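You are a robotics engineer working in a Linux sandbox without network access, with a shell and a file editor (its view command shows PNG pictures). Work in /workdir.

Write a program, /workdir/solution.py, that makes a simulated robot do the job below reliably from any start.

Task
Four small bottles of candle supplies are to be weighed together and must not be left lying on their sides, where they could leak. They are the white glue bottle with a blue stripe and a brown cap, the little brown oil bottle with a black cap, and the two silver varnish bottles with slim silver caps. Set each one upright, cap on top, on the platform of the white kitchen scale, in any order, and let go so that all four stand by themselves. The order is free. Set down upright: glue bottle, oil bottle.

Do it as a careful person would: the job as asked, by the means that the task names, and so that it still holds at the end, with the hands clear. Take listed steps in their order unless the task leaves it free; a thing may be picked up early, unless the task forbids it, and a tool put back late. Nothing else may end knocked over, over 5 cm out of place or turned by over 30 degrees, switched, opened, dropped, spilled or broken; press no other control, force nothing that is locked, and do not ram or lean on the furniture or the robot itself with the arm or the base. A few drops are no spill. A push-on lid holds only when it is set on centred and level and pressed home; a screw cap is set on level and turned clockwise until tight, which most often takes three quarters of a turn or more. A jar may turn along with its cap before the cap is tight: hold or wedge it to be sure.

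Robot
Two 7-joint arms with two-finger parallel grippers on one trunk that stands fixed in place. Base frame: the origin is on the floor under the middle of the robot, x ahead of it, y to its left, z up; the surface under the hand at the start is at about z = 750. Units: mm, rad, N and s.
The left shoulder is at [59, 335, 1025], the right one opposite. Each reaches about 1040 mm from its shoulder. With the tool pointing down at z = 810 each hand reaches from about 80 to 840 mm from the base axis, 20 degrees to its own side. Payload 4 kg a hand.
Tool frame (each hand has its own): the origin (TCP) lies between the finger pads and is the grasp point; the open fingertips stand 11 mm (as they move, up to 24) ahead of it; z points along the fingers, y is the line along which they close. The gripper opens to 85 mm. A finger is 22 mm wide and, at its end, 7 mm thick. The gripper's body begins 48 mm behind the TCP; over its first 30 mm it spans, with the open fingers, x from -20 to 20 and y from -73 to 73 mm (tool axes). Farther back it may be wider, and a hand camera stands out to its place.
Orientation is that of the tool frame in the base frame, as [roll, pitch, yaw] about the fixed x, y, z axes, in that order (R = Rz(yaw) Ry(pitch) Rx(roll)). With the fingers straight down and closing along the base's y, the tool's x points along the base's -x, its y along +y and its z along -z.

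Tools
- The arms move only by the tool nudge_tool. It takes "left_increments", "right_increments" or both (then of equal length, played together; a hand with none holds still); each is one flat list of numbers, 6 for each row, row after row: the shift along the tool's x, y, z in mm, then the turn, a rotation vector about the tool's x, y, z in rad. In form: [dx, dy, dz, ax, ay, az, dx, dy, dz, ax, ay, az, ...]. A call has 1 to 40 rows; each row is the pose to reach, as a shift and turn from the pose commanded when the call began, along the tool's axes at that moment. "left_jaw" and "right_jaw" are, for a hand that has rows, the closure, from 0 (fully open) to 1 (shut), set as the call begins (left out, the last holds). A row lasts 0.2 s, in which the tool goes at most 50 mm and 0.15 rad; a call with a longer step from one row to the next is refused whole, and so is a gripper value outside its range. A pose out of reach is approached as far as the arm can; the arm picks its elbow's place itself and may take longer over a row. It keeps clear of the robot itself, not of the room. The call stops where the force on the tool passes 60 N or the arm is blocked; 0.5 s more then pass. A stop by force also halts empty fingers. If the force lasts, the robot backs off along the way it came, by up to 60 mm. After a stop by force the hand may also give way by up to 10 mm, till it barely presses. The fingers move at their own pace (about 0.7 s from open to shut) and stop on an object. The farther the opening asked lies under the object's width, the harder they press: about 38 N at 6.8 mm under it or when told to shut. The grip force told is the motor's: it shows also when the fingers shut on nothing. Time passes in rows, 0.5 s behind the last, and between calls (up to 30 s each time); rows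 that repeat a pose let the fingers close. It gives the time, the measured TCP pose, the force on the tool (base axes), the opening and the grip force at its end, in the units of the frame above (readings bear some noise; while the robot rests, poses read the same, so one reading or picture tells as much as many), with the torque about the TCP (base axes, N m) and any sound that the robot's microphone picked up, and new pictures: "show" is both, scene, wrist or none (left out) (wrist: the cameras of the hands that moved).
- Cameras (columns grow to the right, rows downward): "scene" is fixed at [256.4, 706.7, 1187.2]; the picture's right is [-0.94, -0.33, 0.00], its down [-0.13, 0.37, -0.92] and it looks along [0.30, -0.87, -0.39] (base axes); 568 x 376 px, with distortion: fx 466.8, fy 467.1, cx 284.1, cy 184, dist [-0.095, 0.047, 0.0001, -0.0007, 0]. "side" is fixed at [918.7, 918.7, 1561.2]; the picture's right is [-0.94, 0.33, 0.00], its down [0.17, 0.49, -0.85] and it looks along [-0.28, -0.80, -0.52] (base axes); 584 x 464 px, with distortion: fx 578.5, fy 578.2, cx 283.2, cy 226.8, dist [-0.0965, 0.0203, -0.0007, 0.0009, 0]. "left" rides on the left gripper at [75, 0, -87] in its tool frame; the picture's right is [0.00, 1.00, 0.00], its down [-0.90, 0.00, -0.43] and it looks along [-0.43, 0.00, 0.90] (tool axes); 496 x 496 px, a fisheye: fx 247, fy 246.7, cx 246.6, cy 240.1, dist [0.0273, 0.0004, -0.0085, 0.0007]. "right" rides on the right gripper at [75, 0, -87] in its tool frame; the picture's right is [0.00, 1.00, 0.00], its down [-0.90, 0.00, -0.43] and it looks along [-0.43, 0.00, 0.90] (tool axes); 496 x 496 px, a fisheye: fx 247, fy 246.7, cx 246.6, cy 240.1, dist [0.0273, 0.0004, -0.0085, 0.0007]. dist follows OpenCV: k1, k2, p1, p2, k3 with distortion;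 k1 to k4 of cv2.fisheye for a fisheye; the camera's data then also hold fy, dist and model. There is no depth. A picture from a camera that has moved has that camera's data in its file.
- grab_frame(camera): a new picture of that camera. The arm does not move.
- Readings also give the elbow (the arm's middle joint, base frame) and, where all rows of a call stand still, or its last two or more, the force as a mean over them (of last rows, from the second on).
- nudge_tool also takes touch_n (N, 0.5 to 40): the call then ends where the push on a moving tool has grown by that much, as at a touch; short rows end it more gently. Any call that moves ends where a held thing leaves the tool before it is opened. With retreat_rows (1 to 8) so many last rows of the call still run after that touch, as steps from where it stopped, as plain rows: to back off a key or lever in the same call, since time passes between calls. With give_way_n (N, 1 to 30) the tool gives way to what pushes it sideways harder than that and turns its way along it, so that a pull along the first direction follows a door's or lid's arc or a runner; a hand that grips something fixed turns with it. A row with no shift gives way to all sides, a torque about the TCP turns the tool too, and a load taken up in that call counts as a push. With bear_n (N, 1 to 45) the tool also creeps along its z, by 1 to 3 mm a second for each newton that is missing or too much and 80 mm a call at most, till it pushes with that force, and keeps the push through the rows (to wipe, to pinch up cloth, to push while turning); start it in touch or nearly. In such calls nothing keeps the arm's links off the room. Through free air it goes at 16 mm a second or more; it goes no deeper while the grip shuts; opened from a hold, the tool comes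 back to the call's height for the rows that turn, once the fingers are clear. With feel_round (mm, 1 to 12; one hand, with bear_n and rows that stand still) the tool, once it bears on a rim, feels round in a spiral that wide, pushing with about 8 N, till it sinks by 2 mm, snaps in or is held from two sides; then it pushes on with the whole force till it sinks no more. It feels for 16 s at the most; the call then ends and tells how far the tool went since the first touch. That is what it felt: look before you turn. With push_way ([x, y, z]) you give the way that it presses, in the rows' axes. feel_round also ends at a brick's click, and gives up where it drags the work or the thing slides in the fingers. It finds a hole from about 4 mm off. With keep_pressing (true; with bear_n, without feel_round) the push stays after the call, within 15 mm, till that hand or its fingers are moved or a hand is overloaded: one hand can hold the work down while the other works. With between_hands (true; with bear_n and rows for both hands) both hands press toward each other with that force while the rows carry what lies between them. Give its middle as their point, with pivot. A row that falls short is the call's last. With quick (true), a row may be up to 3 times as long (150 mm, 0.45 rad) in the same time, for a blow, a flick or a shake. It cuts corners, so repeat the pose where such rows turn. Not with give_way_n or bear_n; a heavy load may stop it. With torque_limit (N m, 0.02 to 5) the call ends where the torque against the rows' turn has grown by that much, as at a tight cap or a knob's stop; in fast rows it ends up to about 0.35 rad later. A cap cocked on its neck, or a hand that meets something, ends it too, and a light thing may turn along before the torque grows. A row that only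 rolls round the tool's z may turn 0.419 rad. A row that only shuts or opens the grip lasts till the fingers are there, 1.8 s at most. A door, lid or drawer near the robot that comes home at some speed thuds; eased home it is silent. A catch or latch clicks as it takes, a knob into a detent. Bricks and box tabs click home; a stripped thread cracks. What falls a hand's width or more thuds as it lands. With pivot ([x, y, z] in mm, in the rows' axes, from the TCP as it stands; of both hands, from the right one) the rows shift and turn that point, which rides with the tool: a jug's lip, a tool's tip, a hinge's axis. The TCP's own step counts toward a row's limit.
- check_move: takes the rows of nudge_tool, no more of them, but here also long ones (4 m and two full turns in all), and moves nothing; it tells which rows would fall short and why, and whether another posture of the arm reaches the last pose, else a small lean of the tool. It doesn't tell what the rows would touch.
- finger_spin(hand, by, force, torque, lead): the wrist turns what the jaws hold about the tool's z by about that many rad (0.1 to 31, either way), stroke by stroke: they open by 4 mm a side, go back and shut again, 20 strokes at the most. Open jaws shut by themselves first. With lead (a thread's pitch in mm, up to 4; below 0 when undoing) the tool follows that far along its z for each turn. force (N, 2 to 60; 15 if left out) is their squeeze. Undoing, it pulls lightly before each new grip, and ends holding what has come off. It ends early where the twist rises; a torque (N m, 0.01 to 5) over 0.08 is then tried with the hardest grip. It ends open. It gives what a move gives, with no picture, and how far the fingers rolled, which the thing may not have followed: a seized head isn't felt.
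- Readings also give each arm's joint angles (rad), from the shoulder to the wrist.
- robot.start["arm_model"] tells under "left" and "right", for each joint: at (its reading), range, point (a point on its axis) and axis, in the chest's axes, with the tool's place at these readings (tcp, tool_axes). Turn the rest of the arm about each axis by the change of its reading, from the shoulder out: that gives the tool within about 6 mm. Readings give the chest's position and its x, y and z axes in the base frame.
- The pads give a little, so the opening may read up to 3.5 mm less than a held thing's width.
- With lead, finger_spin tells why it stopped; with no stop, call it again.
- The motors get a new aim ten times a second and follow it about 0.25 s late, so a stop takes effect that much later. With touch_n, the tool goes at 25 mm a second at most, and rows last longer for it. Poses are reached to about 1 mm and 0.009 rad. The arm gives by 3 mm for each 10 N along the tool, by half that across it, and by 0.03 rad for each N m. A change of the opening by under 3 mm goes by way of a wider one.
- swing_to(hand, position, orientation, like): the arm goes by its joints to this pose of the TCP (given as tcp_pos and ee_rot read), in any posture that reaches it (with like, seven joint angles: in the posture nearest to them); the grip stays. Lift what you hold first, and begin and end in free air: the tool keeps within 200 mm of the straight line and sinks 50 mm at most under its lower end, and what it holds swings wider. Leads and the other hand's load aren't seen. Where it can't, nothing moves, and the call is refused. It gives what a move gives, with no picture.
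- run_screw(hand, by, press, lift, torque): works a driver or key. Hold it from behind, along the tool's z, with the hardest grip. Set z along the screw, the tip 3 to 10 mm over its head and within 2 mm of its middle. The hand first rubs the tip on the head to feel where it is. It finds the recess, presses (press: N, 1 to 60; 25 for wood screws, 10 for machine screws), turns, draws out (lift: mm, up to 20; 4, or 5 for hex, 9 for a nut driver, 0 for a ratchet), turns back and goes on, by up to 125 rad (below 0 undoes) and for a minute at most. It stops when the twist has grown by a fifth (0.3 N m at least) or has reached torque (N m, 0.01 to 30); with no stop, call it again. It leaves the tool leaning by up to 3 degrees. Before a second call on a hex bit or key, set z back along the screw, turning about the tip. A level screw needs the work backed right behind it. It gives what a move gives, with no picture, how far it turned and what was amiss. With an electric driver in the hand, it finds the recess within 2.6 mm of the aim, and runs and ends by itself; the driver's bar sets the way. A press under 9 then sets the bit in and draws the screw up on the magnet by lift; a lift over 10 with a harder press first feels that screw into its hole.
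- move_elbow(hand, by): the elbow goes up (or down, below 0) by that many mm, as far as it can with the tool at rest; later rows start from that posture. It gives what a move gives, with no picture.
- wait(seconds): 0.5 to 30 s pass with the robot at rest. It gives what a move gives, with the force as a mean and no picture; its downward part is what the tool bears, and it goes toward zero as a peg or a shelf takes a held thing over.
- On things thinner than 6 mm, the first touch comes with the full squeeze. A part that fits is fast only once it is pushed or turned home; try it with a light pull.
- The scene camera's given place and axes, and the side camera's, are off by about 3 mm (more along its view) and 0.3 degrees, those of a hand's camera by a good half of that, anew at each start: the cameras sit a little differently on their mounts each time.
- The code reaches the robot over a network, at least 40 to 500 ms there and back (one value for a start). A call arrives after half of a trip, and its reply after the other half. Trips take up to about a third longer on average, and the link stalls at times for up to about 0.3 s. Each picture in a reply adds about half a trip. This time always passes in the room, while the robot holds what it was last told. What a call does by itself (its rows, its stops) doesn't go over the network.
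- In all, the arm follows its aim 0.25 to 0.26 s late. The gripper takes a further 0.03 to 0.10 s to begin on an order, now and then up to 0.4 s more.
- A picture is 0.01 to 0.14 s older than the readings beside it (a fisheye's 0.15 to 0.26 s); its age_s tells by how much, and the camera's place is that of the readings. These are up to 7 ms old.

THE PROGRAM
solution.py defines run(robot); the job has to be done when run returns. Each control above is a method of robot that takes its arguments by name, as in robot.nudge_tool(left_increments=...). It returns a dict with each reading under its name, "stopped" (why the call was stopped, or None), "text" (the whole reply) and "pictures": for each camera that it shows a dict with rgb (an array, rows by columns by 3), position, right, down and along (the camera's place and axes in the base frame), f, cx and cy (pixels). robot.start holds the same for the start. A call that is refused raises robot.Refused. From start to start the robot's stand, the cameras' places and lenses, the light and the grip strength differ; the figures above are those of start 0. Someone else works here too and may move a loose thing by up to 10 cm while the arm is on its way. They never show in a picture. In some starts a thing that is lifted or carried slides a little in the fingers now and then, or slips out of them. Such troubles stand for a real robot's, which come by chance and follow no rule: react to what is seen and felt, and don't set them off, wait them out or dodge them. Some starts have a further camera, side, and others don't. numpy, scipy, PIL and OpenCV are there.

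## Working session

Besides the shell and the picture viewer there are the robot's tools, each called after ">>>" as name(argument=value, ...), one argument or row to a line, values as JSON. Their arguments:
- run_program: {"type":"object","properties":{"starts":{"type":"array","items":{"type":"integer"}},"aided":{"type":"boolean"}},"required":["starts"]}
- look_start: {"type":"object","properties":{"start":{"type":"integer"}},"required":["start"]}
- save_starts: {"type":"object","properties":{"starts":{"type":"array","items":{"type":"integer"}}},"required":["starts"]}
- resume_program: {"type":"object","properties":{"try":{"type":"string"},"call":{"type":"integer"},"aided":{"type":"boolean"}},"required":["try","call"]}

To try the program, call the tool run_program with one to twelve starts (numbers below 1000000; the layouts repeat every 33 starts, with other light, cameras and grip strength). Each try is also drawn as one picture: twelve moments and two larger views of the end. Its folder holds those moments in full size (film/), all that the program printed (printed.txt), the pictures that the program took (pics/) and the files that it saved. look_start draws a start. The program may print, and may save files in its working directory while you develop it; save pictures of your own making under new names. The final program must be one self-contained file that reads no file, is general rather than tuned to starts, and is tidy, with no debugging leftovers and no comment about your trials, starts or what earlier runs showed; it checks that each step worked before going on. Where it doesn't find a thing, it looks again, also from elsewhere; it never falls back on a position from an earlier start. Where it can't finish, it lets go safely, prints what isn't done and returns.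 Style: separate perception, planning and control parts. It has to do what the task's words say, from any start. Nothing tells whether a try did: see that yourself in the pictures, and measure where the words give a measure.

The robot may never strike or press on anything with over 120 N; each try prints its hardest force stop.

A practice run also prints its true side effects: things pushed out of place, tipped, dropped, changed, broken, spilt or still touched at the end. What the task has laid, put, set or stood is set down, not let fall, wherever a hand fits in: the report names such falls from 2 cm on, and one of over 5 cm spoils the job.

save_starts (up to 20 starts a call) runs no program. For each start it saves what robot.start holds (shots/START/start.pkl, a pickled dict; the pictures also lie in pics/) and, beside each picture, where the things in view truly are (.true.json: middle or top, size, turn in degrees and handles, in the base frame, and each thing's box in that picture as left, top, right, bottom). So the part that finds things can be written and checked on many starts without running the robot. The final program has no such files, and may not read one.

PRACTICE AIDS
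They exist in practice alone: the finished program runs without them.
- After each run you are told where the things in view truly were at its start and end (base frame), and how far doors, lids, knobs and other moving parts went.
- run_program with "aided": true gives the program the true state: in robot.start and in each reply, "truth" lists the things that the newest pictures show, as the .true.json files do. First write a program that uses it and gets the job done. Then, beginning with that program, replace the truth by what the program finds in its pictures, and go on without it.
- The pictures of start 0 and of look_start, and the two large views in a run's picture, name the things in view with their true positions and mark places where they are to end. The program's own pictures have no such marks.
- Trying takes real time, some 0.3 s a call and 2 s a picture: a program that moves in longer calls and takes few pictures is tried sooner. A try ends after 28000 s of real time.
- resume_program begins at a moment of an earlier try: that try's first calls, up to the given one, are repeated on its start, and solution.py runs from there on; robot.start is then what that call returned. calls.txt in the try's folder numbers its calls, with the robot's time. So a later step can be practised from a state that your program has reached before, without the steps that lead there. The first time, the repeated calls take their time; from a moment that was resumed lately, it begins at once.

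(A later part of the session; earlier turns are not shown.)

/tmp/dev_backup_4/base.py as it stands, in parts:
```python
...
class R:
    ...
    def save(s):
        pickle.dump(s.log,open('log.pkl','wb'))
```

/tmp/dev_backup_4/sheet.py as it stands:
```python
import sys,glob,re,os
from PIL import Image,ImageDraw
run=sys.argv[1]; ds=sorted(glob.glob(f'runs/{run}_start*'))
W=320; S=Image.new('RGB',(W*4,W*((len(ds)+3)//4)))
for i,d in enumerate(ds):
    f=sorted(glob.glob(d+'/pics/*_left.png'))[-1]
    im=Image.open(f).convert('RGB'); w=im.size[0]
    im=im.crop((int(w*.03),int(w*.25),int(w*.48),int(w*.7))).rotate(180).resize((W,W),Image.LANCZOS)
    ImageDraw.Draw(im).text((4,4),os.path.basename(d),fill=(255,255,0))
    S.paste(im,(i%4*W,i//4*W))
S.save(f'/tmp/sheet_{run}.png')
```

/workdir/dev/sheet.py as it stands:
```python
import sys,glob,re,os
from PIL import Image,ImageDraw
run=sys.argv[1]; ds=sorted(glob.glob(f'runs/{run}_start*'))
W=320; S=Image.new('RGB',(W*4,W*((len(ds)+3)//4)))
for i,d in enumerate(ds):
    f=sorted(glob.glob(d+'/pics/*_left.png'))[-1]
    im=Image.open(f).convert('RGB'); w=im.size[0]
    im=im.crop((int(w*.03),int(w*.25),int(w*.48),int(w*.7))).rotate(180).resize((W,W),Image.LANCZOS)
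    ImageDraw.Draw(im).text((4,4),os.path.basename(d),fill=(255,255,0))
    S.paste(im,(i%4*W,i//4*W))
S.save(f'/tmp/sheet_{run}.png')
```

>>> run_program(
  starts=[200,1201,2202,3203,14204,25205,36206,147207,258208,469209,670210,981211],
  aided=false,
)

```text
start 200: the program ran to its end; ended at 337 s after 143 calls; force stops 0; side effects: none; picture: runs/037_start200/film.png
truly, at the start (base frame, mm): wick glue bottle middle [604.0, -273.0, 766.0], turned -135.0 degrees; kitchen scale pan top [843.0, 25.0, 768.0], turned -90.0 degrees; rose oil bottle middle [550.0, 41.0, 762.0], turned 11.0 degrees; top coat bottle middle [550.0, 211.0, 765.0], turned -90.0 degrees; base coat bottle middle [548.0, -108.0, 765.0], turned -14.0 degrees; base coat bottle cap middle [548.0, -148.0, 766.0], turned -14.0 degrees; green wax cactus middle [550.0, -220.0, 764.0], turned -90.0 degrees; soy wax cube middle [550.0, -40.0, 759.0], turned -90.0 degrees; rose oil bottle cap middle [555.0, 5.0, 761.0], turned 11.0 degrees; wick glue bottle cap middle [634.0, -303.0, 766.0], turned -135.0 degrees; seven-cup succulent mould middle [761.0, -163.0, 836.0], turned -80.0 degrees; soy wax cube middle [549.0, 103.0, 759.0], turned -86.0 degrees; top coat bottle cap middle [550.0, 171.0, 766.0], turned -90.0 degrees; soy wax cube middle [550.0, 282.0, 759.0], turned -90.0 degrees; kitchen scale tare button middle [739.0, -30.0, 769.0], slid to -0.0 (shut 0.0, open 2.0)
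truly, at the end (base frame, mm): wick glue bottle middle [865.0, -19.0, 789.0], turned -34.0 degrees; kitchen scale pan top [843.0, 25.0, 768.0], turned -90.0 degrees; rose oil bottle middle [806.0, -16.0, 793.0], turned -8.0 degrees; top coat bottle middle [807.0, 67.0, 788.0], turned 19.0 degrees; base coat bottle middle [866.0, 63.0, 788.0], turned -41.0 degrees; seven-cup succulent mould middle [761.0, -163.0, 836.0], turned -80.0 degrees; green wax cactus middle [550.0, -220.0, 764.0], turned -90.0 degrees; soy wax cube middle [549.0, 103.0, 759.0], turned -86.0 degrees; round candle glass middle [760.0, 160.0, 773.0], turned -90.0 degrees; tool case lid middle [823.0, -175.0, 815.0], turned to -0.0 degrees (shut 0.0, open 100.0); top coat bottle cap middle [807.0, 67.0, 828.0], turned 19.0 degrees; soy wax cube middle [550.0, 282.0, 759.0], turned -90.0 degrees; tabbed wick middle [800.0, 215.0, 785.0], turned -90.0 degrees; soy wax cube middle [550.0, -40.0, 759.0], turned -90.0 degrees; kitchen scale tare button middle [739.0, -30.0, 769.0], slid to -0.0 (shut 0.0, open 2.0); brown mailer box middle [752.0, 300.0, 763.0], turned -88.0 degrees
truly, parts that move: kitchen scale tare button slides from 0 (shut) to 2 (open) mm: -0 at the start, -0 to -0 on the way, -0 at the end; tool case lid turns from 0 (shut) to 100 (open) degrees: -0 at the start, -0 to -0 on the way, -0 at the end
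Looking again, since the varnish bottle sits too far askew in the hand.
Looking again, since the right hand was stopped in row 8 (right hand): the held thing left the tool; the commanded pose is now the measured one.
Looking again, since the varnish bottle sits too far askew in the hand.
All four bottles stand on the scale.

start 1201: the program ran to its end; ended at 190 s after 82 calls; force stops 0; side effects: none; picture: runs/037_start1201/film.png
truly, at the start (base frame, mm): wick glue bottle middle [604.0, -323.0, 766.0], turned -135.0 degrees; kitchen scale pan top [843.0, -25.0, 768.0], turned -90.0 degrees; rose oil bottle middle [550.0, -9.0, 762.0], turned 11.0 degrees; top coat bottle middle [550.0, 161.0, 765.0], turned -90.0 degrees; base coat bottle middle [548.0, -158.0, 765.0], turned -14.0 degrees; top coat bottle cap middle [550.0, 121.0, 766.0], turned -90.0 degrees; soy wax cube middle [549.0, 53.0, 759.0], turned -86.0 degrees; soy wax cube middle [550.0, 232.0, 759.0], turned -90.0 degrees; rose oil bottle cap middle [555.0, -45.0, 761.0], turned 11.0 degrees; base coat bottle cap middle [548.0, -198.0, 766.0], turned -14.0 degrees; soy wax cube middle [550.0, -90.0, 759.0], turned -90.0 degrees; green wax cactus middle [550.0, -270.0, 764.0], turned -90.0 degrees; round candle glass middle [760.0, 110.0, 773.0], turned -90.0 degrees
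truly, at the end (base frame, mm): wick glue bottle middle [868.0, -67.0, 789.0], turned -36.0 degrees; kitchen scale pan top [843.0, -25.0, 768.0], turned -90.0 degrees; rose oil bottle middle [808.0, -68.0, 793.0], turned 32.0 degrees; top coat bottle middle [808.0, 16.0, 788.0], turned 14.0 degrees; base coat bottle middle [868.0, 17.0, 788.0], turned 21.0 degrees; seven-cup succulent mould middle [761.0, -213.0, 836.0], turned -80.0 degrees; soy wax cube middle [550.0, 232.0, 759.0], turned -90.0 degrees; soy wax cube middle [550.0, -90.0, 759.0], turned -90.0 degrees; kitchen scale tare button middle [739.0, -80.0, 769.0], slid to -0.0 (shut 0.0, open 2.0); round candle glass middle [760.0, 110.0, 773.0], turned -90.0 degrees; green wax cactus middle [550.0, -270.0, 764.0], turned -90.0 degrees; rose oil bottle cap middle [808.0, -68.0, 830.0], turned 32.0 degrees; brown mailer box middle [752.0, 250.0, 763.0], turned -88.0 degrees; tool case lid middle [823.0, -225.0, 815.0], turned to -0.0 degrees (shut 0.0, open 100.0); tabbed wick middle [800.0, 165.0, 785.0], turned -90.0 degrees; soy wax cube middle [549.0, 53.0, 759.0], turned -86.0 degrees
truly, parts that move: kitchen scale tare button slides from 0 (shut) to 2 (open) mm: -0 at the start, -0 to -0 on the way, -0 at the end; tool case lid turns from 0 (shut) to 100 (open) degrees: -0 at the start, -0 to -0 on the way, -0 at the end
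All four bottles stand on the scale.

start 2202: the program ran to its end; ended at 236 s after 99 calls; force stops 0; side effects: none; picture: runs/037_start2202/film.png
truly, at the start (base frame, mm): wick glue bottle middle [604.0, -273.0, 766.0], turned -135.0 degrees; kitchen scale pan top [843.0, 25.0, 768.0], turned -90.0 degrees; rose oil bottle middle [550.0, 41.0, 762.0], turned 11.0 degrees; top coat bottle middle [550.0, 211.0, 765.0], turned -90.0 degrees; base coat bottle middle [548.0, -108.0, 765.0], turned -14.0 degrees; top coat bottle cap middle [550.0, 171.0, 766.0], turned -90.0 degrees; base coat bottle cap middle [548.0, -148.0, 766.0], turned -14.0 degrees; soy wax cube middle [550.0, 282.0, 759.0], turned -90.0 degrees; soy wax cube middle [549.0, 103.0, 759.0], turned -86.0 degrees; green wax cactus middle [550.0, -220.0, 764.0], turned -90.0 degrees; soy wax cube middle [550.0, -40.0, 759.0], turned -90.0 degrees; rose oil bottle cap middle [555.0, 5.0, 761.0], turned 11.0 degrees; seven-cup succulent mould middle [761.0, -163.0, 836.0], turned -80.0 degrees; wick glue bottle cap middle [634.0, -303.0, 766.0], turned -135.0 degrees
truly, at the end (base frame, mm): wick glue bottle middle [804.0, 65.0, 789.0], turned -28.0 degrees; kitchen scale pan top [843.0, 25.0, 768.0], turned -90.0 degrees; rose oil bottle middle [866.0, 66.0, 793.0], turned 39.0 degrees; top coat bottle middle [807.0, -18.0, 788.0], turned 16.0 degrees; base coat bottle middle [867.0, -18.0, 788.0], turned 21.0 degrees; seven-cup succulent mould middle [761.0, -163.0, 836.0], turned -80.0 degrees; green wax cactus middle [550.0, -220.0, 764.0], turned -90.0 degrees; soy wax cube middle [549.0, 103.0, 759.0], turned -86.0 degrees; round candle glass middle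 [760.0, 160.0, 773.0], turned -90.0 degrees; wick glue bottle cap middle [804.0, 65.0, 832.0], turned -28.0 degrees; tool case lid middle [823.0, -175.0, 815.0], turned to -0.0 degrees (shut 0.0, open 100.0); soy wax cube middle [550.0, 282.0, 759.0], turned -90.0 degrees; tabbed wick middle [800.0, 215.0, 785.0], turned -90.0 degrees; soy wax cube middle [550.0, -40.0, 759.0], turned -90.0 degrees; kitchen scale tare button middle [739.0, -30.0, 769.0], slid to -0.0 (shut 0.0, open 2.0); brown mailer box middle [752.0, 300.0, 763.0], turned -88.0 degrees
truly, parts that move: tool case lid turns from 0 (shut) to 100 (open) degrees: -0 at the start, -0 to -0 on the way, -0 at the end; kitchen scale tare button slides from 0 (shut) to 2 (open) mm: -0 at the start, -0 to -0 on the way, -0 at the end
Looking again, since the right hand was stopped in row 3 (right hand): the held thing left the tool; the commanded pose is now the measured one.
All four bottles stand on the scale.

start 3203: the program ran to its end; ended at 195 s after 82 calls; force stops 0; side effects: none; picture: runs/037_start3203/film.png
truly, at the start (base frame, mm): wick glue bottle middle [604.0, -273.0, 766.0], turned -135.0 degrees; kitchen scale pan top [843.0, 25.0, 768.0], turned -90.0 degrees; rose oil bottle middle [550.0, 41.0, 762.0], turned 11.0 degrees; top coat bottle middle [550.0, 211.0, 765.0], turned -90.0 degrees; base coat bottle middle [548.0, -108.0, 765.0], turned -14.0 degrees; base coat bottle cap middle [548.0, -148.0, 766.0], turned -14.0 degrees; green wax cactus middle [550.0, -220.0, 764.0], turned -90.0 degrees; soy wax cube middle [550.0, -40.0, 759.0], turned -90.0 degrees; top coat bottle cap middle [550.0, 171.0, 766.0], turned -90.0 degrees; soy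 wax cube middle [550.0, 282.0, 759.0], turned -90.0 degrees; rose oil bottle cap middle [555.0, 5.0, 761.0], turned 11.0 degrees; soy wax cube middle [549.0, 103.0, 759.0], turned -86.0 degrees; wick glue bottle cap middle [634.0, -303.0, 766.0], turned -135.0 degrees; seven-cup succulent mould middle [761.0, -163.0, 836.0], turned -80.0 degrees
truly, at the end (base frame, mm): wick glue bottle middle [865.0, -20.0, 789.0], turned -33.0 degrees; kitchen scale pan top [843.0, 25.0, 768.0], turned -90.0 degrees; rose oil bottle middle [806.0, -19.0, 793.0], turned 36.0 degrees; top coat bottle middle [807.0, 65.0, 788.0], turned 23.0 degrees; base coat bottle middle [869.0, 66.0, 788.0], turned 27.0 degrees; seven-cup succulent mould middle [761.0, -163.0, 836.0], turned -80.0 degrees; green wax cactus middle [550.0, -220.0, 764.0], turned -90.0 degrees; soy wax cube middle [549.0, 103.0, 759.0], turned -86.0 degrees; round candle glass middle [760.0, 160.0, 773.0], turned -90.0 degrees; tool case lid middle [823.0, -175.0, 815.0], turned to -0.0 degrees (shut 0.0, open 100.0); top coat bottle cap middle [807.0, 65.0, 828.0], turned 23.0 degrees; soy wax cube middle [550.0, 282.0, 759.0], turned -90.0 degrees; tabbed wick middle [800.0, 215.0, 785.0], turned -90.0 degrees; soy wax cube middle [550.0, -40.0, 759.0], turned -90.0 degrees; kitchen scale tare button middle [739.0, -30.0, 769.0], slid to -0.0 (shut 0.0, open 2.0); brown mailer box middle [752.0, 300.0, 763.0], turned -88.0 degrees
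truly, parts that move: tool case lid turns from 0 (shut) to 100 (open) degrees: -0 at the start, -0 to -0 on the way, -0 at the end; kitchen scale tare button slides from 0 (shut) to 2 (open) mm: -0 at the start, -0 to -0 on the way, -0 at the end
All four bottles stand on the scale.

start 14204: the program ran to its end; ended at 188 s after 82 calls; force stops 0; side effects: none; picture: runs/037_start14204/film.png
truly, at the start (base frame, mm): wick glue bottle middle [604.0, -273.0, 766.0], turned -135.0 degrees; kitchen scale pan top [843.0, 25.0, 768.0], turned -90.0 degrees; rose oil bottle middle [550.0, 42.0, 762.0], turned 11.0 degrees; top coat bottle middle [550.0, 211.0, 765.0], turned -90.0 degrees; base coat bottle middle [548.0, -108.0, 765.0], turned -14.0 degrees; top coat bottle cap middle [550.0, 171.0, 766.0], turned -90.0 degrees; soy wax cube middle [550.0, 282.0, 759.0], turned -90.0 degrees; soy wax cube middle [549.0, 103.0, 759.0], turned -86.0 degrees; base coat bottle cap middle [548.0, -148.0, 766.0], turned -14.0 degrees; green wax cactus middle [550.0, -220.0, 764.0], turned -90.0 degrees; rose oil bottle cap middle [555.0, 5.0, 761.0], turned 11.0 degrees; soy wax cube middle [550.0, -40.0, 759.0], turned -90.0 degrees; brown mailer box middle [752.0, 300.0, 763.0], turned -88.0 degrees; round candle glass middle [760.0, 160.0, 773.0], turned -90.0 degrees; tabbed wick middle [800.0, 215.0, 785.0], turned -90.0 degrees; wick glue bottle cap middle [634.0, -303.0, 766.0], turned -135.0 degrees
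truly, at the end (base frame, mm): wick glue bottle middle [864.0, -19.0, 789.0], turned -34.0 degrees; kitchen scale pan top [843.0, 25.0, 768.0], turned -90.0 degrees; rose oil bottle middle [802.0, -21.0, 793.0], turned 36.0 degrees; top coat bottle middle [805.0, 65.0, 788.0], turned 17.0 degrees; base coat bottle middle [865.0, 64.0, 788.0], turned 25.0 degrees; seven-cup succulent mould middle [761.0, -163.0, 836.0], turned -80.0 degrees; green wax cactus middle [550.0, -220.0, 764.0], turned -90.0 degrees; soy wax cube middle [549.0, 103.0, 759.0], turned -86.0 degrees; round candle glass middle [760.0, 160.0, 773.0], turned -90.0 degrees; tool case lid middle [823.0, -175.0, 815.0], turned to -0.0 degrees (shut 0.0, open 100.0); top coat bottle cap middle [805.0, 65.0, 828.0], turned 17.0 degrees; soy wax cube middle [550.0, 282.0, 759.0], turned -90.0 degrees; tabbed wick middle [800.0, 215.0, 785.0], turned -90.0 degrees; soy wax cube middle [550.0, -40.0, 759.0], turned -90.0 degrees; kitchen scale tare button middle [739.0, -30.0, 769.0], slid to -0.0 (shut 0.0, open 2.0); rose oil bottle cap middle [802.0, -21.0, 830.0], turned 36.0 degrees
truly, parts that move: tool case lid turns from 0 (shut) to 100 (open) degrees: -0 at the start, -0 to -0 on the way, -0 at the end; kitchen scale tare button slides from 0 (shut) to 2 (open) mm: -0 at the start, -0 to -0 on the way, -0 at the end
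All four bottles stand on the scale.

start 25205: the program ran to its end; ended at 216 s after 82 calls; force stops 0; side effects: none; picture: runs/037_start25205/film.png
truly, at the start (base frame, mm): wick glue bottle middle [604.0, -273.0, 766.0], turned -135.0 degrees; kitchen scale pan top [843.0, 25.0, 768.0], turned -90.0 degrees; rose oil bottle middle [550.0, 42.0, 762.0], turned 11.0 degrees; top coat bottle middle [550.0, 211.0, 765.0], turned -90.0 degrees; base coat bottle middle [548.0, -108.0, 765.0], turned -14.0 degrees; soy wax cube middle [550.0, 282.0, 759.0], turned -90.0 degrees; top coat bottle cap middle [550.0, 171.0, 766.0], turned -90.0 degrees; base coat bottle cap middle [548.0, -148.0, 766.0], turned -14.0 degrees; green wax cactus middle [550.0, -220.0, 764.0], turned -90.0 degrees; soy wax cube middle [549.0, 103.0, 759.0], turned -86.0 degrees; soy wax cube middle [550.0, -40.0, 759.0], turned -90.0 degrees; rose oil bottle cap middle [555.0, 5.0, 761.0], turned 11.0 degrees; wick glue bottle cap middle [634.0, -303.0, 766.0], turned -135.0 degrees; brown mailer box middle [752.0, 300.0, 763.0], turned -88.0 degrees; seven-cup succulent mould middle [761.0, -163.0, 836.0], turned -80.0 degrees; round candle glass middle [760.0, 160.0, 773.0], turned -90.0 degrees
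truly, at the end (base frame, mm): wick glue bottle middle [866.0, -17.0, 789.0], turned -33.0 degrees; kitchen scale pan top [843.0, 25.0, 768.0], turned -90.0 degrees; rose oil bottle middle [807.0, -17.0, 793.0], turned 36.0 degrees; top coat bottle middle [807.0, 67.0, 788.0], turned 19.0 degrees; base coat bottle middle [867.0, 66.0, 788.0], turned 25.0 degrees; seven-cup succulent mould middle [761.0, -163.0, 836.0], turned -80.0 degrees; green wax cactus middle [550.0, -220.0, 764.0], turned -90.0 degrees; soy wax cube middle [549.0, 103.0, 759.0], turned -86.0 degrees; round candle glass middle [760.0, 160.0, 773.0], turned -90.0 degrees; tool case lid middle [823.0, -175.0, 815.0], turned to -0.0 degrees (shut 0.0, open 100.0); top coat bottle cap middle [807.0, 67.0, 828.0], turned 19.0 degrees; soy wax cube middle [550.0, 282.0, 759.0], turned -90.0 degrees; tabbed wick middle [800.0, 215.0, 785.0], turned -90.0 degrees; soy wax cube middle [550.0, -40.0, 759.0], turned -90.0 degrees; kitchen scale tare button middle [739.0, -30.0, 769.0], slid to -0.0 (shut 0.0, open 2.0); brown mailer box middle [752.0, 300.0, 763.0], turned -88.0 degrees
truly, parts that move: tool case lid turns from 0 (shut) to 100 (open) degrees: -0 at the start, -0 to -0 on the way, -0 at the end; kitchen scale tare button slides from 0 (shut) to 2 (open) mm: -0 at the start, -0 to -0 on the way, -0 at the end
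All four bottles stand on the scale.

start 36206: the program ran to its end; ended at 195 s after 82 calls; force stops 0; side effects: none; picture: runs/037_start36206/film.png
truly, at the start (base frame, mm): wick glue bottle middle [604.0, -273.0, 766.0], turned -135.0 degrees; kitchen scale pan top [843.0, 25.0, 768.0], turned -90.0 degrees; rose oil bottle middle [550.0, 41.0, 762.0], turned 11.0 degrees; top coat bottle middle [550.0, 211.0, 765.0], turned -90.0 degrees; base coat bottle middle [548.0, -108.0, 765.0], turned -14.0 degrees; top coat bottle cap middle [550.0, 171.0, 766.0], turned -90.0 degrees; soy wax cube middle [549.0, 103.0, 759.0], turned -86.0 degrees; soy wax cube middle [550.0, 282.0, 759.0], turned -90.0 degrees; base coat bottle cap middle [548.0, -148.0, 766.0], turned -14.0 degrees; rose oil bottle cap middle [555.0, 5.0, 761.0], turned 11.0 degrees; green wax cactus middle [550.0, -220.0, 764.0], turned -90.0 degrees; soy wax cube middle [550.0, -40.0, 759.0], turned -90.0 degrees; seven-cup succulent mould middle [761.0, -163.0, 836.0], turned -80.0 degrees
truly, at the end (base frame, mm): wick glue bottle middle [865.0, -21.0, 789.0], turned -34.0 degrees; kitchen scale pan top [843.0, 25.0, 768.0], turned -90.0 degrees; rose oil bottle middle [806.0, -21.0, 793.0], turned 35.0 degrees; top coat bottle middle [807.0, 61.0, 788.0], turned 21.0 degrees; base coat bottle middle [868.0, 66.0, 788.0], turned 25.0 degrees; seven-cup succulent mould middle [761.0, -163.0, 836.0], turned -80.0 degrees; green wax cactus middle [550.0, -220.0, 764.0], turned -90.0 degrees; soy wax cube middle [549.0, 103.0, 759.0], turned -86.0 degrees; round candle glass middle [760.0, 160.0, 773.0], turned -90.0 degrees; tool case lid middle [823.0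, -175.0, 815.0], turned to -0.0 degrees (shut 0.0, open 100.0); top coat bottle cap middle [807.0, 61.0, 828.0], turned 21.0 degrees; soy wax cube middle [550.0, 282.0, 759.0], turned -90.0 degrees; tabbed wick middle [800.0, 215.0, 785.0], turned -90.0 degrees; soy wax cube middle [550.0, -40.0, 759.0], turned -90.0 degrees; kitchen scale tare button middle [739.0, -30.0, 769.0], slid to -0.0 (shut 0.0, open 2.0); rose oil bottle cap middle [806.0, -21.0, 830.0], turned 35.0 degrees
truly, parts that move: tool case lid turns from 0 (shut) to 100 (open) degrees: -0 at the start, -0 to -0 on the way, -0 at the end; kitchen scale tare button slides from 0 (shut) to 2 (open) mm: -0 at the start, -0 to -0 on the way, -0 at the end
All four bottles stand on the scale.

start 147207: the program ran to its end; ended at 238 s after 99 calls; force stops 0; side effects: none; picture: runs/037_start147207/film.png
truly, at the start (base frame, mm): wick glue bottle middle [604.0, -273.0, 766.0], turned -135.0 degrees; kitchen scale pan top [843.0, 25.0, 768.0], turned -90.0 degrees; rose oil bottle middle [550.0, 41.0, 762.0], turned 11.0 degrees; top coat bottle middle [550.0, 211.0, 765.0], turned -90.0 degrees; base coat bottle middle [548.0, -108.0, 765.0], turned -14.0 degrees; base coat bottle cap middle [548.0, -148.0, 766.0], turned -14.0 degrees; green wax cactus middle [550.0, -220.0, 764.0], turned -90.0 degrees; soy wax cube middle [550.0, -40.0, 759.0], turned -90.0 degrees; rose oil bottle cap middle [555.0, 5.0, 761.0], turned 11.0 degrees; top coat bottle cap middle [550.0, 171.0, 766.0], turned -90.0 degrees; soy wax cube middle [549.0, 103.0, 759.0], turned -86.0 degrees; seven-cup succulent mould middle [761.0, -163.0, 836.0], turned -80.0 degrees; soy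 wax cube middle [550.0, 282.0, 759.0], turned -90.0 degrees; wick glue bottle cap middle [634.0, -303.0, 766.0], turned -135.0 degrees
truly, at the end (base frame, mm): wick glue bottle middle [866.0, -19.0, 789.0], turned -34.0 degrees; kitchen scale pan top [843.0, 25.0, 768.0], turned -90.0 degrees; rose oil bottle middle [803.0, -20.0, 793.0], turned 35.0 degrees; top coat bottle middle [806.0, 65.0, 788.0], turned 8.0 degrees; base coat bottle middle [867.0, 64.0, 788.0], turned 25.0 degrees; seven-cup succulent mould middle [761.0, -163.0, 836.0], turned -80.0 degrees; green wax cactus middle [550.0, -220.0, 764.0], turned -90.0 degrees; soy wax cube middle [549.0, 103.0, 759.0], turned -86.0 degrees; round candle glass middle [760.0, 160.0, 773.0], turned -90.0 degrees; top coat bottle cap middle [806.0, 65.0, 828.0], turned 8.0 degrees; tool case lid middle [823.0, -175.0, 815.0], turned to -0.0 degrees (shut 0.0, open 100.0); soy wax cube middle [550.0, 282.0, 759.0], turned -90.0 degrees; tabbed wick middle [800.0, 215.0, 785.0], turned -90.0 degrees; soy wax cube middle [550.0, -40.0, 759.0], turned -90.0 degrees; kitchen scale tare button middle [739.0, -30.0, 769.0], slid to -0.0 (shut 0.0, open 2.0); brown mailer box middle [752.0, 300.0, 763.0], turned -88.0 degrees
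truly, parts that move: tool case lid turns from 0 (shut) to 100 (open) degrees: -0 at the start, -0 to -0 on the way, -0 at the end; kitchen scale tare button slides from 0 (shut) to 2 (open) mm: -0 at the start, -0 to -0 on the way, -0 at the end
Looking again, since the right hand was stopped in row 9 (right hand): the held thing left the tool; the commanded pose is now the measured one.
All four bottles stand on the scale.

start 258208: the program ran to its end; ended at 200 s after 82 calls; force stops 0; side effects: none; picture: runs/037_start258208/film.png
truly, at the start (base frame, mm): wick glue bottle middle [604.0, -323.0, 766.0], turned -135.0 degrees; kitchen scale pan top [843.0, -25.0, 768.0], turned -90.0 degrees; rose oil bottle middle [550.0, -9.0, 762.0], turned 11.0 degrees; top coat bottle middle [550.0, 161.0, 765.0], turned -90.0 degrees; base coat bottle middle [548.0, -158.0, 765.0], turned -14.0 degrees; green wax cactus middle [550.0, -270.0, 764.0], turned -90.0 degrees; base coat bottle cap middle [548.0, -198.0, 766.0], turned -14.0 degrees; top coat bottle cap middle [550.0, 121.0, 766.0], turned -90.0 degrees; soy wax cube middle [550.0, 232.0, 759.0], turned -90.0 degrees; wick glue bottle cap middle [634.0, -353.0, 766.0], turned -135.0 degrees; soy wax cube middle [550.0, -90.0, 759.0], turned -90.0 degrees; soy wax cube middle [549.0, 53.0, 759.0], turned -86.0 degrees; seven-cup succulent mould middle [761.0, -213.0, 836.0], turned -80.0 degrees; rose oil bottle cap middle [555.0, -45.0, 761.0], turned 11.0 degrees; tool case lid middle [823.0, -225.0, 815.0], turned to -0.0 degrees (shut 0.0, open 100.0); kitchen scale tare button middle [739.0, -80.0, 769.0], slid to -0.0 (shut 0.0, open 2.0)
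truly, at the end (base frame, mm): wick glue bottle middle [871.0, -68.0, 789.0], turned -38.0 degrees; kitchen scale pan top [843.0, -25.0, 768.0], turned -90.0 degrees; rose oil bottle middle [809.0, -67.0, 793.0], turned 32.0 degrees; top coat bottle middle [811.0, 16.0, 788.0], turned 13.0 degrees; base coat bottle middle [871.0, 16.0, 788.0], turned 23.0 degrees; seven-cup succulent mould middle [761.0, -213.0, 836.0], turned -80.0 degrees; soy wax cube middle [550.0, 232.0, 759.0], turned -90.0 degrees; soy wax cube middle [550.0, -90.0, 759.0], turned -90.0 degrees; kitchen scale tare button middle [739.0, -80.0, 769.0], slid to -0.0 (shut 0.0, open 2.0); round candle glass middle [760.0, 110.0, 773.0], turned -90.0 degrees; green wax cactus middle [550.0, -270.0, 764.0], turned -90.0 degrees; rose oil bottle cap middle [809.0, -67.0, 830.0], turned 32.0 degrees; tabbed wick middle [800.0, 165.0, 785.0], turned -90.0 degrees; brown mailer box middle [752.0, 250.0, 763.0], turned -88.0 degrees; tool case lid middle [823.0, -225.0, 815.0], turned to -0.0 degrees (shut 0.0, open 100.0); soy wax cube middle [549.0, 53.0, 759.0], turned -86.0 degrees
truly, parts that move: tool case lid turns from 0 (shut) to 100 (open) degrees: -0 at the start, -0 to -0 on the way, -0 at the end; kitchen scale tare button slides from 0 (shut) to 2 (open) mm: -0 at the start, -0 to -0 on the way, -0 at the end
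All four bottles stand on the scale.

start 469209: the program ran to its end; ended at 191 s after 82 calls; force stops 0; side effects: none; picture: runs/037_start469209/film.png
truly, at the start (base frame, mm): wick glue bottle middle [554.0, -273.0, 766.0], turned -135.0 degrees; kitchen scale pan top [793.0, 25.0, 768.0], turned -90.0 degrees; rose oil bottle middle [500.0, 42.0, 762.0], turned 11.0 degrees; top coat bottle middle [500.0, 211.0, 765.0], turned -90.0 degrees; base coat bottle middle [498.0, -108.0, 765.0], turned -14.0 degrees; top coat bottle cap middle [500.0, 171.0, 766.0], turned -90.0 degrees; soy wax cube middle [500.0, 282.0, 759.0], turned -90.0 degrees; soy wax cube middle [499.0, 103.0, 759.0], turned -86.0 degrees; base coat bottle cap middle [498.0, -148.0, 766.0], turned -14.0 degrees; green wax cactus middle [500.0, -220.0, 764.0], turned -90.0 degrees; rose oil bottle cap middle [505.0, 5.0, 761.0], turned 11.0 degrees; soy wax cube middle [500.0, -40.0, 759.0], turned -90.0 degrees; seven-cup succulent mould middle [711.0, -163.0, 836.0], turned -80.0 degrees; wick glue bottle cap middle [584.0, -303.0, 766.0], turned -135.0 degrees
truly, at the end (base frame, mm): wick glue bottle middle [818.0, -16.0, 789.0], turned -33.0 degrees; kitchen scale pan top [793.0, 25.0, 768.0], turned -90.0 degrees; rose oil bottle middle [758.0, -16.0, 793.0], turned 37.0 degrees; top coat bottle middle [761.0, 69.0, 788.0], turned 6.0 degrees; base coat bottle middle [817.0, 66.0, 788.0], turned 9.0 degrees; seven-cup succulent mould middle [711.0, -163.0, 836.0], turned -80.0 degrees; tool case lid middle [773.0, -175.0, 815.0], turned to -0.0 degrees (shut 0.0, open 100.0); round candle glass middle [710.0, 160.0, 773.0], turned -90.0 degrees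; top coat bottle cap middle [761.0, 69.0, 828.0], turned 6.0 degrees; tabbed wick middle [750.0, 215.0, 785.0], turned -90.0 degrees; grey-green wax slab middle [828.0, -155.0, 837.0], turned -90.0 degrees; blue silicone tub middle [828.0, -155.0, 838.0], turned -90.0 degrees; white tool case middle [773.0, -175.0, 778.0], turned -90.0 degrees; rose oil bottle cap middle [758.0, -16.0, 830.0], turned 37.0 degrees; tabbed wick middle [782.0, 227.0, 785.0], turned -90.0 degrees; kitchen scale tare button middle [689.0, -30.0, 769.0], slid to -0.0 (shut 0.0, open 2.0)
truly, parts that move: tool case lid turns from 0 (shut) to 100 (open) degrees: -0 at the start, -0 to -0 on the way, -0 at the end; kitchen scale tare button slides from 0 (shut) to 2 (open) mm: -0 at the start, -0 to -0 on the way, -0 at the end
All four bottles stand on the scale.

start 670210: the program ran to its end; ended at 209 s after 82 calls; force stops 0; side effects: none; picture: runs/037_start670210/film.png
truly, at the start (base frame, mm): wick glue bottle middle [604.0, -323.0, 766.0], turned -135.0 degrees; kitchen scale pan top [843.0, -25.0, 768.0], turned -90.0 degrees; rose oil bottle middle [550.0, -9.0, 762.0], turned 11.0 degrees; top coat bottle middle [550.0, 161.0, 765.0], turned -90.0 degrees; base coat bottle middle [548.0, -158.0, 765.0], turned -14.0 degrees; green wax cactus middle [550.0, -270.0, 764.0], turned -90.0 degrees; base coat bottle cap middle [548.0, -198.0, 766.0], turned -14.0 degrees; wick glue bottle cap middle [634.0, -353.0, 766.0], turned -135.0 degrees; soy wax cube middle [550.0, -90.0, 759.0], turned -90.0 degrees; top coat bottle cap middle [550.0, 121.0, 766.0], turned -90.0 degrees; seven-cup succulent mould middle [761.0, -213.0, 836.0], turned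 -80.0 degrees; soy wax cube middle [550.0, 232.0, 759.0], turned -90.0 degrees; soy wax cube middle [549.0, 53.0, 759.0], turned -86.0 degrees; rose oil bottle cap middle [555.0, -45.0, 761.0], turned 11.0 degrees; tool case lid middle [823.0, -225.0, 815.0], turned to -0.0 degrees (shut 0.0, open 100.0); kitchen scale tare button middle [739.0, -80.0, 769.0], slid to -0.0 (shut 0.0, open 2.0)
truly, at the end (base frame, mm): wick glue bottle middle [868.0, -65.0, 789.0], turned -37.0 degrees; kitchen scale pan top [843.0, -25.0, 768.0], turned -90.0 degrees; rose oil bottle middle [808.0, -66.0, 793.0], turned 32.0 degrees; top coat bottle middle [808.0, 18.0, 788.0], turned 13.0 degrees; base coat bottle middle [869.0, 17.0, 788.0], turned 21.0 degrees; seven-cup succulent mould middle [761.0, -213.0, 836.0], turned -80.0 degrees; soy wax cube middle [550.0, 232.0, 759.0], turned -90.0 degrees; soy wax cube middle [550.0, -90.0, 759.0], turned -90.0 degrees; kitchen scale tare button middle [739.0, -80.0, 769.0], slid to -0.0 (shut 0.0, open 2.0); round candle glass middle [760.0, 110.0, 773.0], turned -90.0 degrees; green wax cactus middle [550.0, -270.0, 764.0], turned -90.0 degrees; rose oil bottle cap middle [808.0, -66.0, 830.0], turned 32.0 degrees; brown mailer box middle [752.0, 250.0, 763.0], turned -88.0 degrees; tabbed wick middle [800.0, 165.0, 785.0], turned -90.0 degrees; tool case lid middle [823.0, -225.0, 815.0], turned to -0.0 degrees (shut 0.0, open 100.0); soy wax cube middle [549.0, 53.0, 759.0], turned -86.0 degrees
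truly, parts that move: tool case lid turns from 0 (shut) to 100 (open) degrees: -0 at the start, -0 to -0 on the way, -0 at the end; kitchen scale tare button slides from 0 (shut) to 2 (open) mm: -0 at the start, -0 to -0 on the way, -0 at the end
All four bottles stand on the scale.

start 981211: the program ran to its end; ended at 197 s after 82 calls; force stops 0; side effects: none; picture: runs/037_start981211/film.png
truly, at the start (base frame, mm): wick glue bottle middle [604.0, -273.0, 766.0], turned -135.0 degrees; kitchen scale pan top [843.0, 25.0, 768.0], turned -90.0 degrees; rose oil bottle middle [550.0, 41.0, 762.0], turned 11.0 degrees; top coat bottle middle [550.0, 211.0, 765.0], turned -90.0 degrees; base coat bottle middle [548.0, -108.0, 765.0], turned -14.0 degrees; soy wax cube middle [550.0, 282.0, 759.0], turned -90.0 degrees; top coat bottle cap middle [550.0, 171.0, 766.0], turned -90.0 degrees; soy wax cube middle [549.0, 103.0, 759.0], turned -86.0 degrees; rose oil bottle cap middle [555.0, 5.0, 761.0], turned 11.0 degrees; brown mailer box middle [752.0, 300.0, 763.0], turned -88.0 degrees; round candle glass middle [760.0, 160.0, 773.0], turned -90.0 degrees; tabbed wick middle [800.0, 215.0, 785.0], turned -90.0 degrees; soy wax cube middle [550.0, -40.0, 759.0], turned -90.0 degrees; base coat bottle cap middle [548.0, -148.0, 766.0], turned -14.0 degrees
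truly, at the end (base frame, mm): wick glue bottle middle [863.0, -19.0, 789.0], turned -33.0 degrees; kitchen scale pan top [843.0, 25.0, 768.0], turned -90.0 degrees; rose oil bottle middle [803.0, -18.0, 793.0], turned 36.0 degrees; top coat bottle middle [806.0, 65.0, 788.0], turned 24.0 degrees; base coat bottle middle [867.0, 67.0, 788.0], turned 15.0 degrees; seven-cup succulent mould middle [761.0, -163.0, 836.0], turned -80.0 degrees; green wax cactus middle [550.0, -220.0, 764.0], turned -90.0 degrees; round candle glass middle [760.0, 160.0, 773.0], turned -90.0 degrees; soy wax cube middle [549.0, 103.0, 759.0], turned -86.0 degrees; tool case lid middle [823.0, -175.0, 815.0], turned to -0.0 degrees (shut 0.0, open 100.0); top coat bottle cap middle [806.0, 65.0, 828.0], turned 24.0 degrees; tabbed wick middle [800.0, 215.0, 785.0], turned -90.0 degrees; soy wax cube middle [550.0, 282.0, 759.0], turned -90.0 degrees; soy wax cube middle [550.0, -40.0, 759.0], turned -90.0 degrees; kitchen scale tare button middle [739.0, -30.0, 769.0], slid to -0.0 (shut 0.0, open 2.0); rose oil bottle cap middle [803.0, -18.0, 830.0], turned 36.0 degrees
truly, parts that move: tool case lid turns from 0 (shut) to 100 (open) degrees: -0 at the start, -0 to -0 on the way, -0 at the end; kitchen scale tare button slides from 0 (shut) to 2 (open) mm: -0 at the start, -0 to -0 on the way, -0 at the end
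All four bottles stand on the scale.
```

```bash
cd /workdir && cmp solution.py runs/037_start200/solution.py && echo "same as tried" && python dev/sheet.py 037 && python -c "
from PIL import Image
Image.open('/tmp/sheet_037.png').resize((960,720)).save('/tmp/s37.png')"
```

```text
same as tried
```

View /tmp/s37.png

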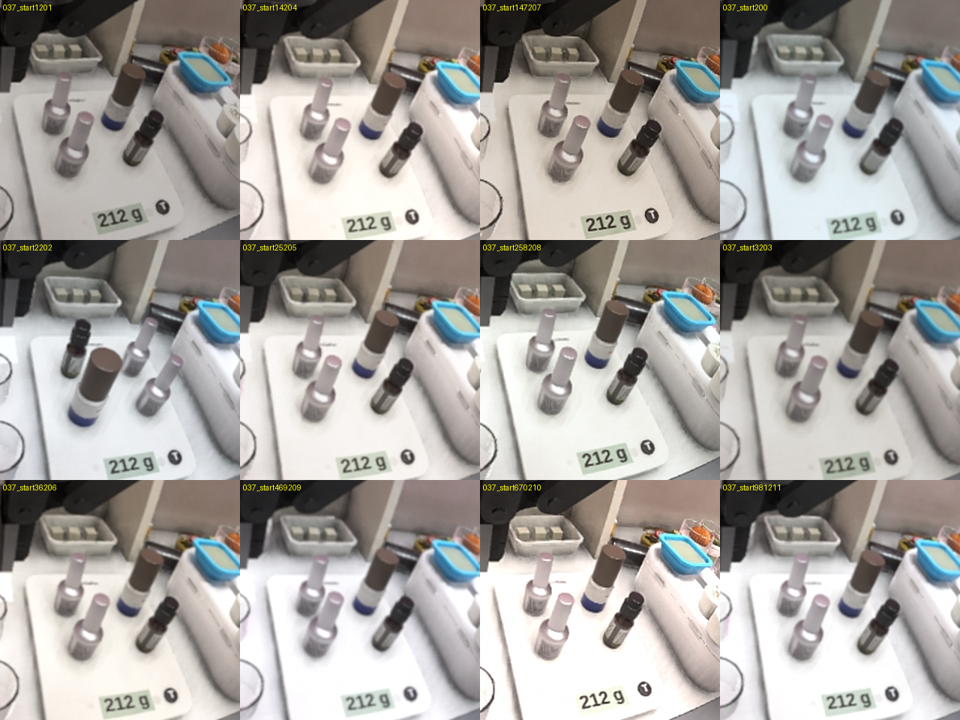

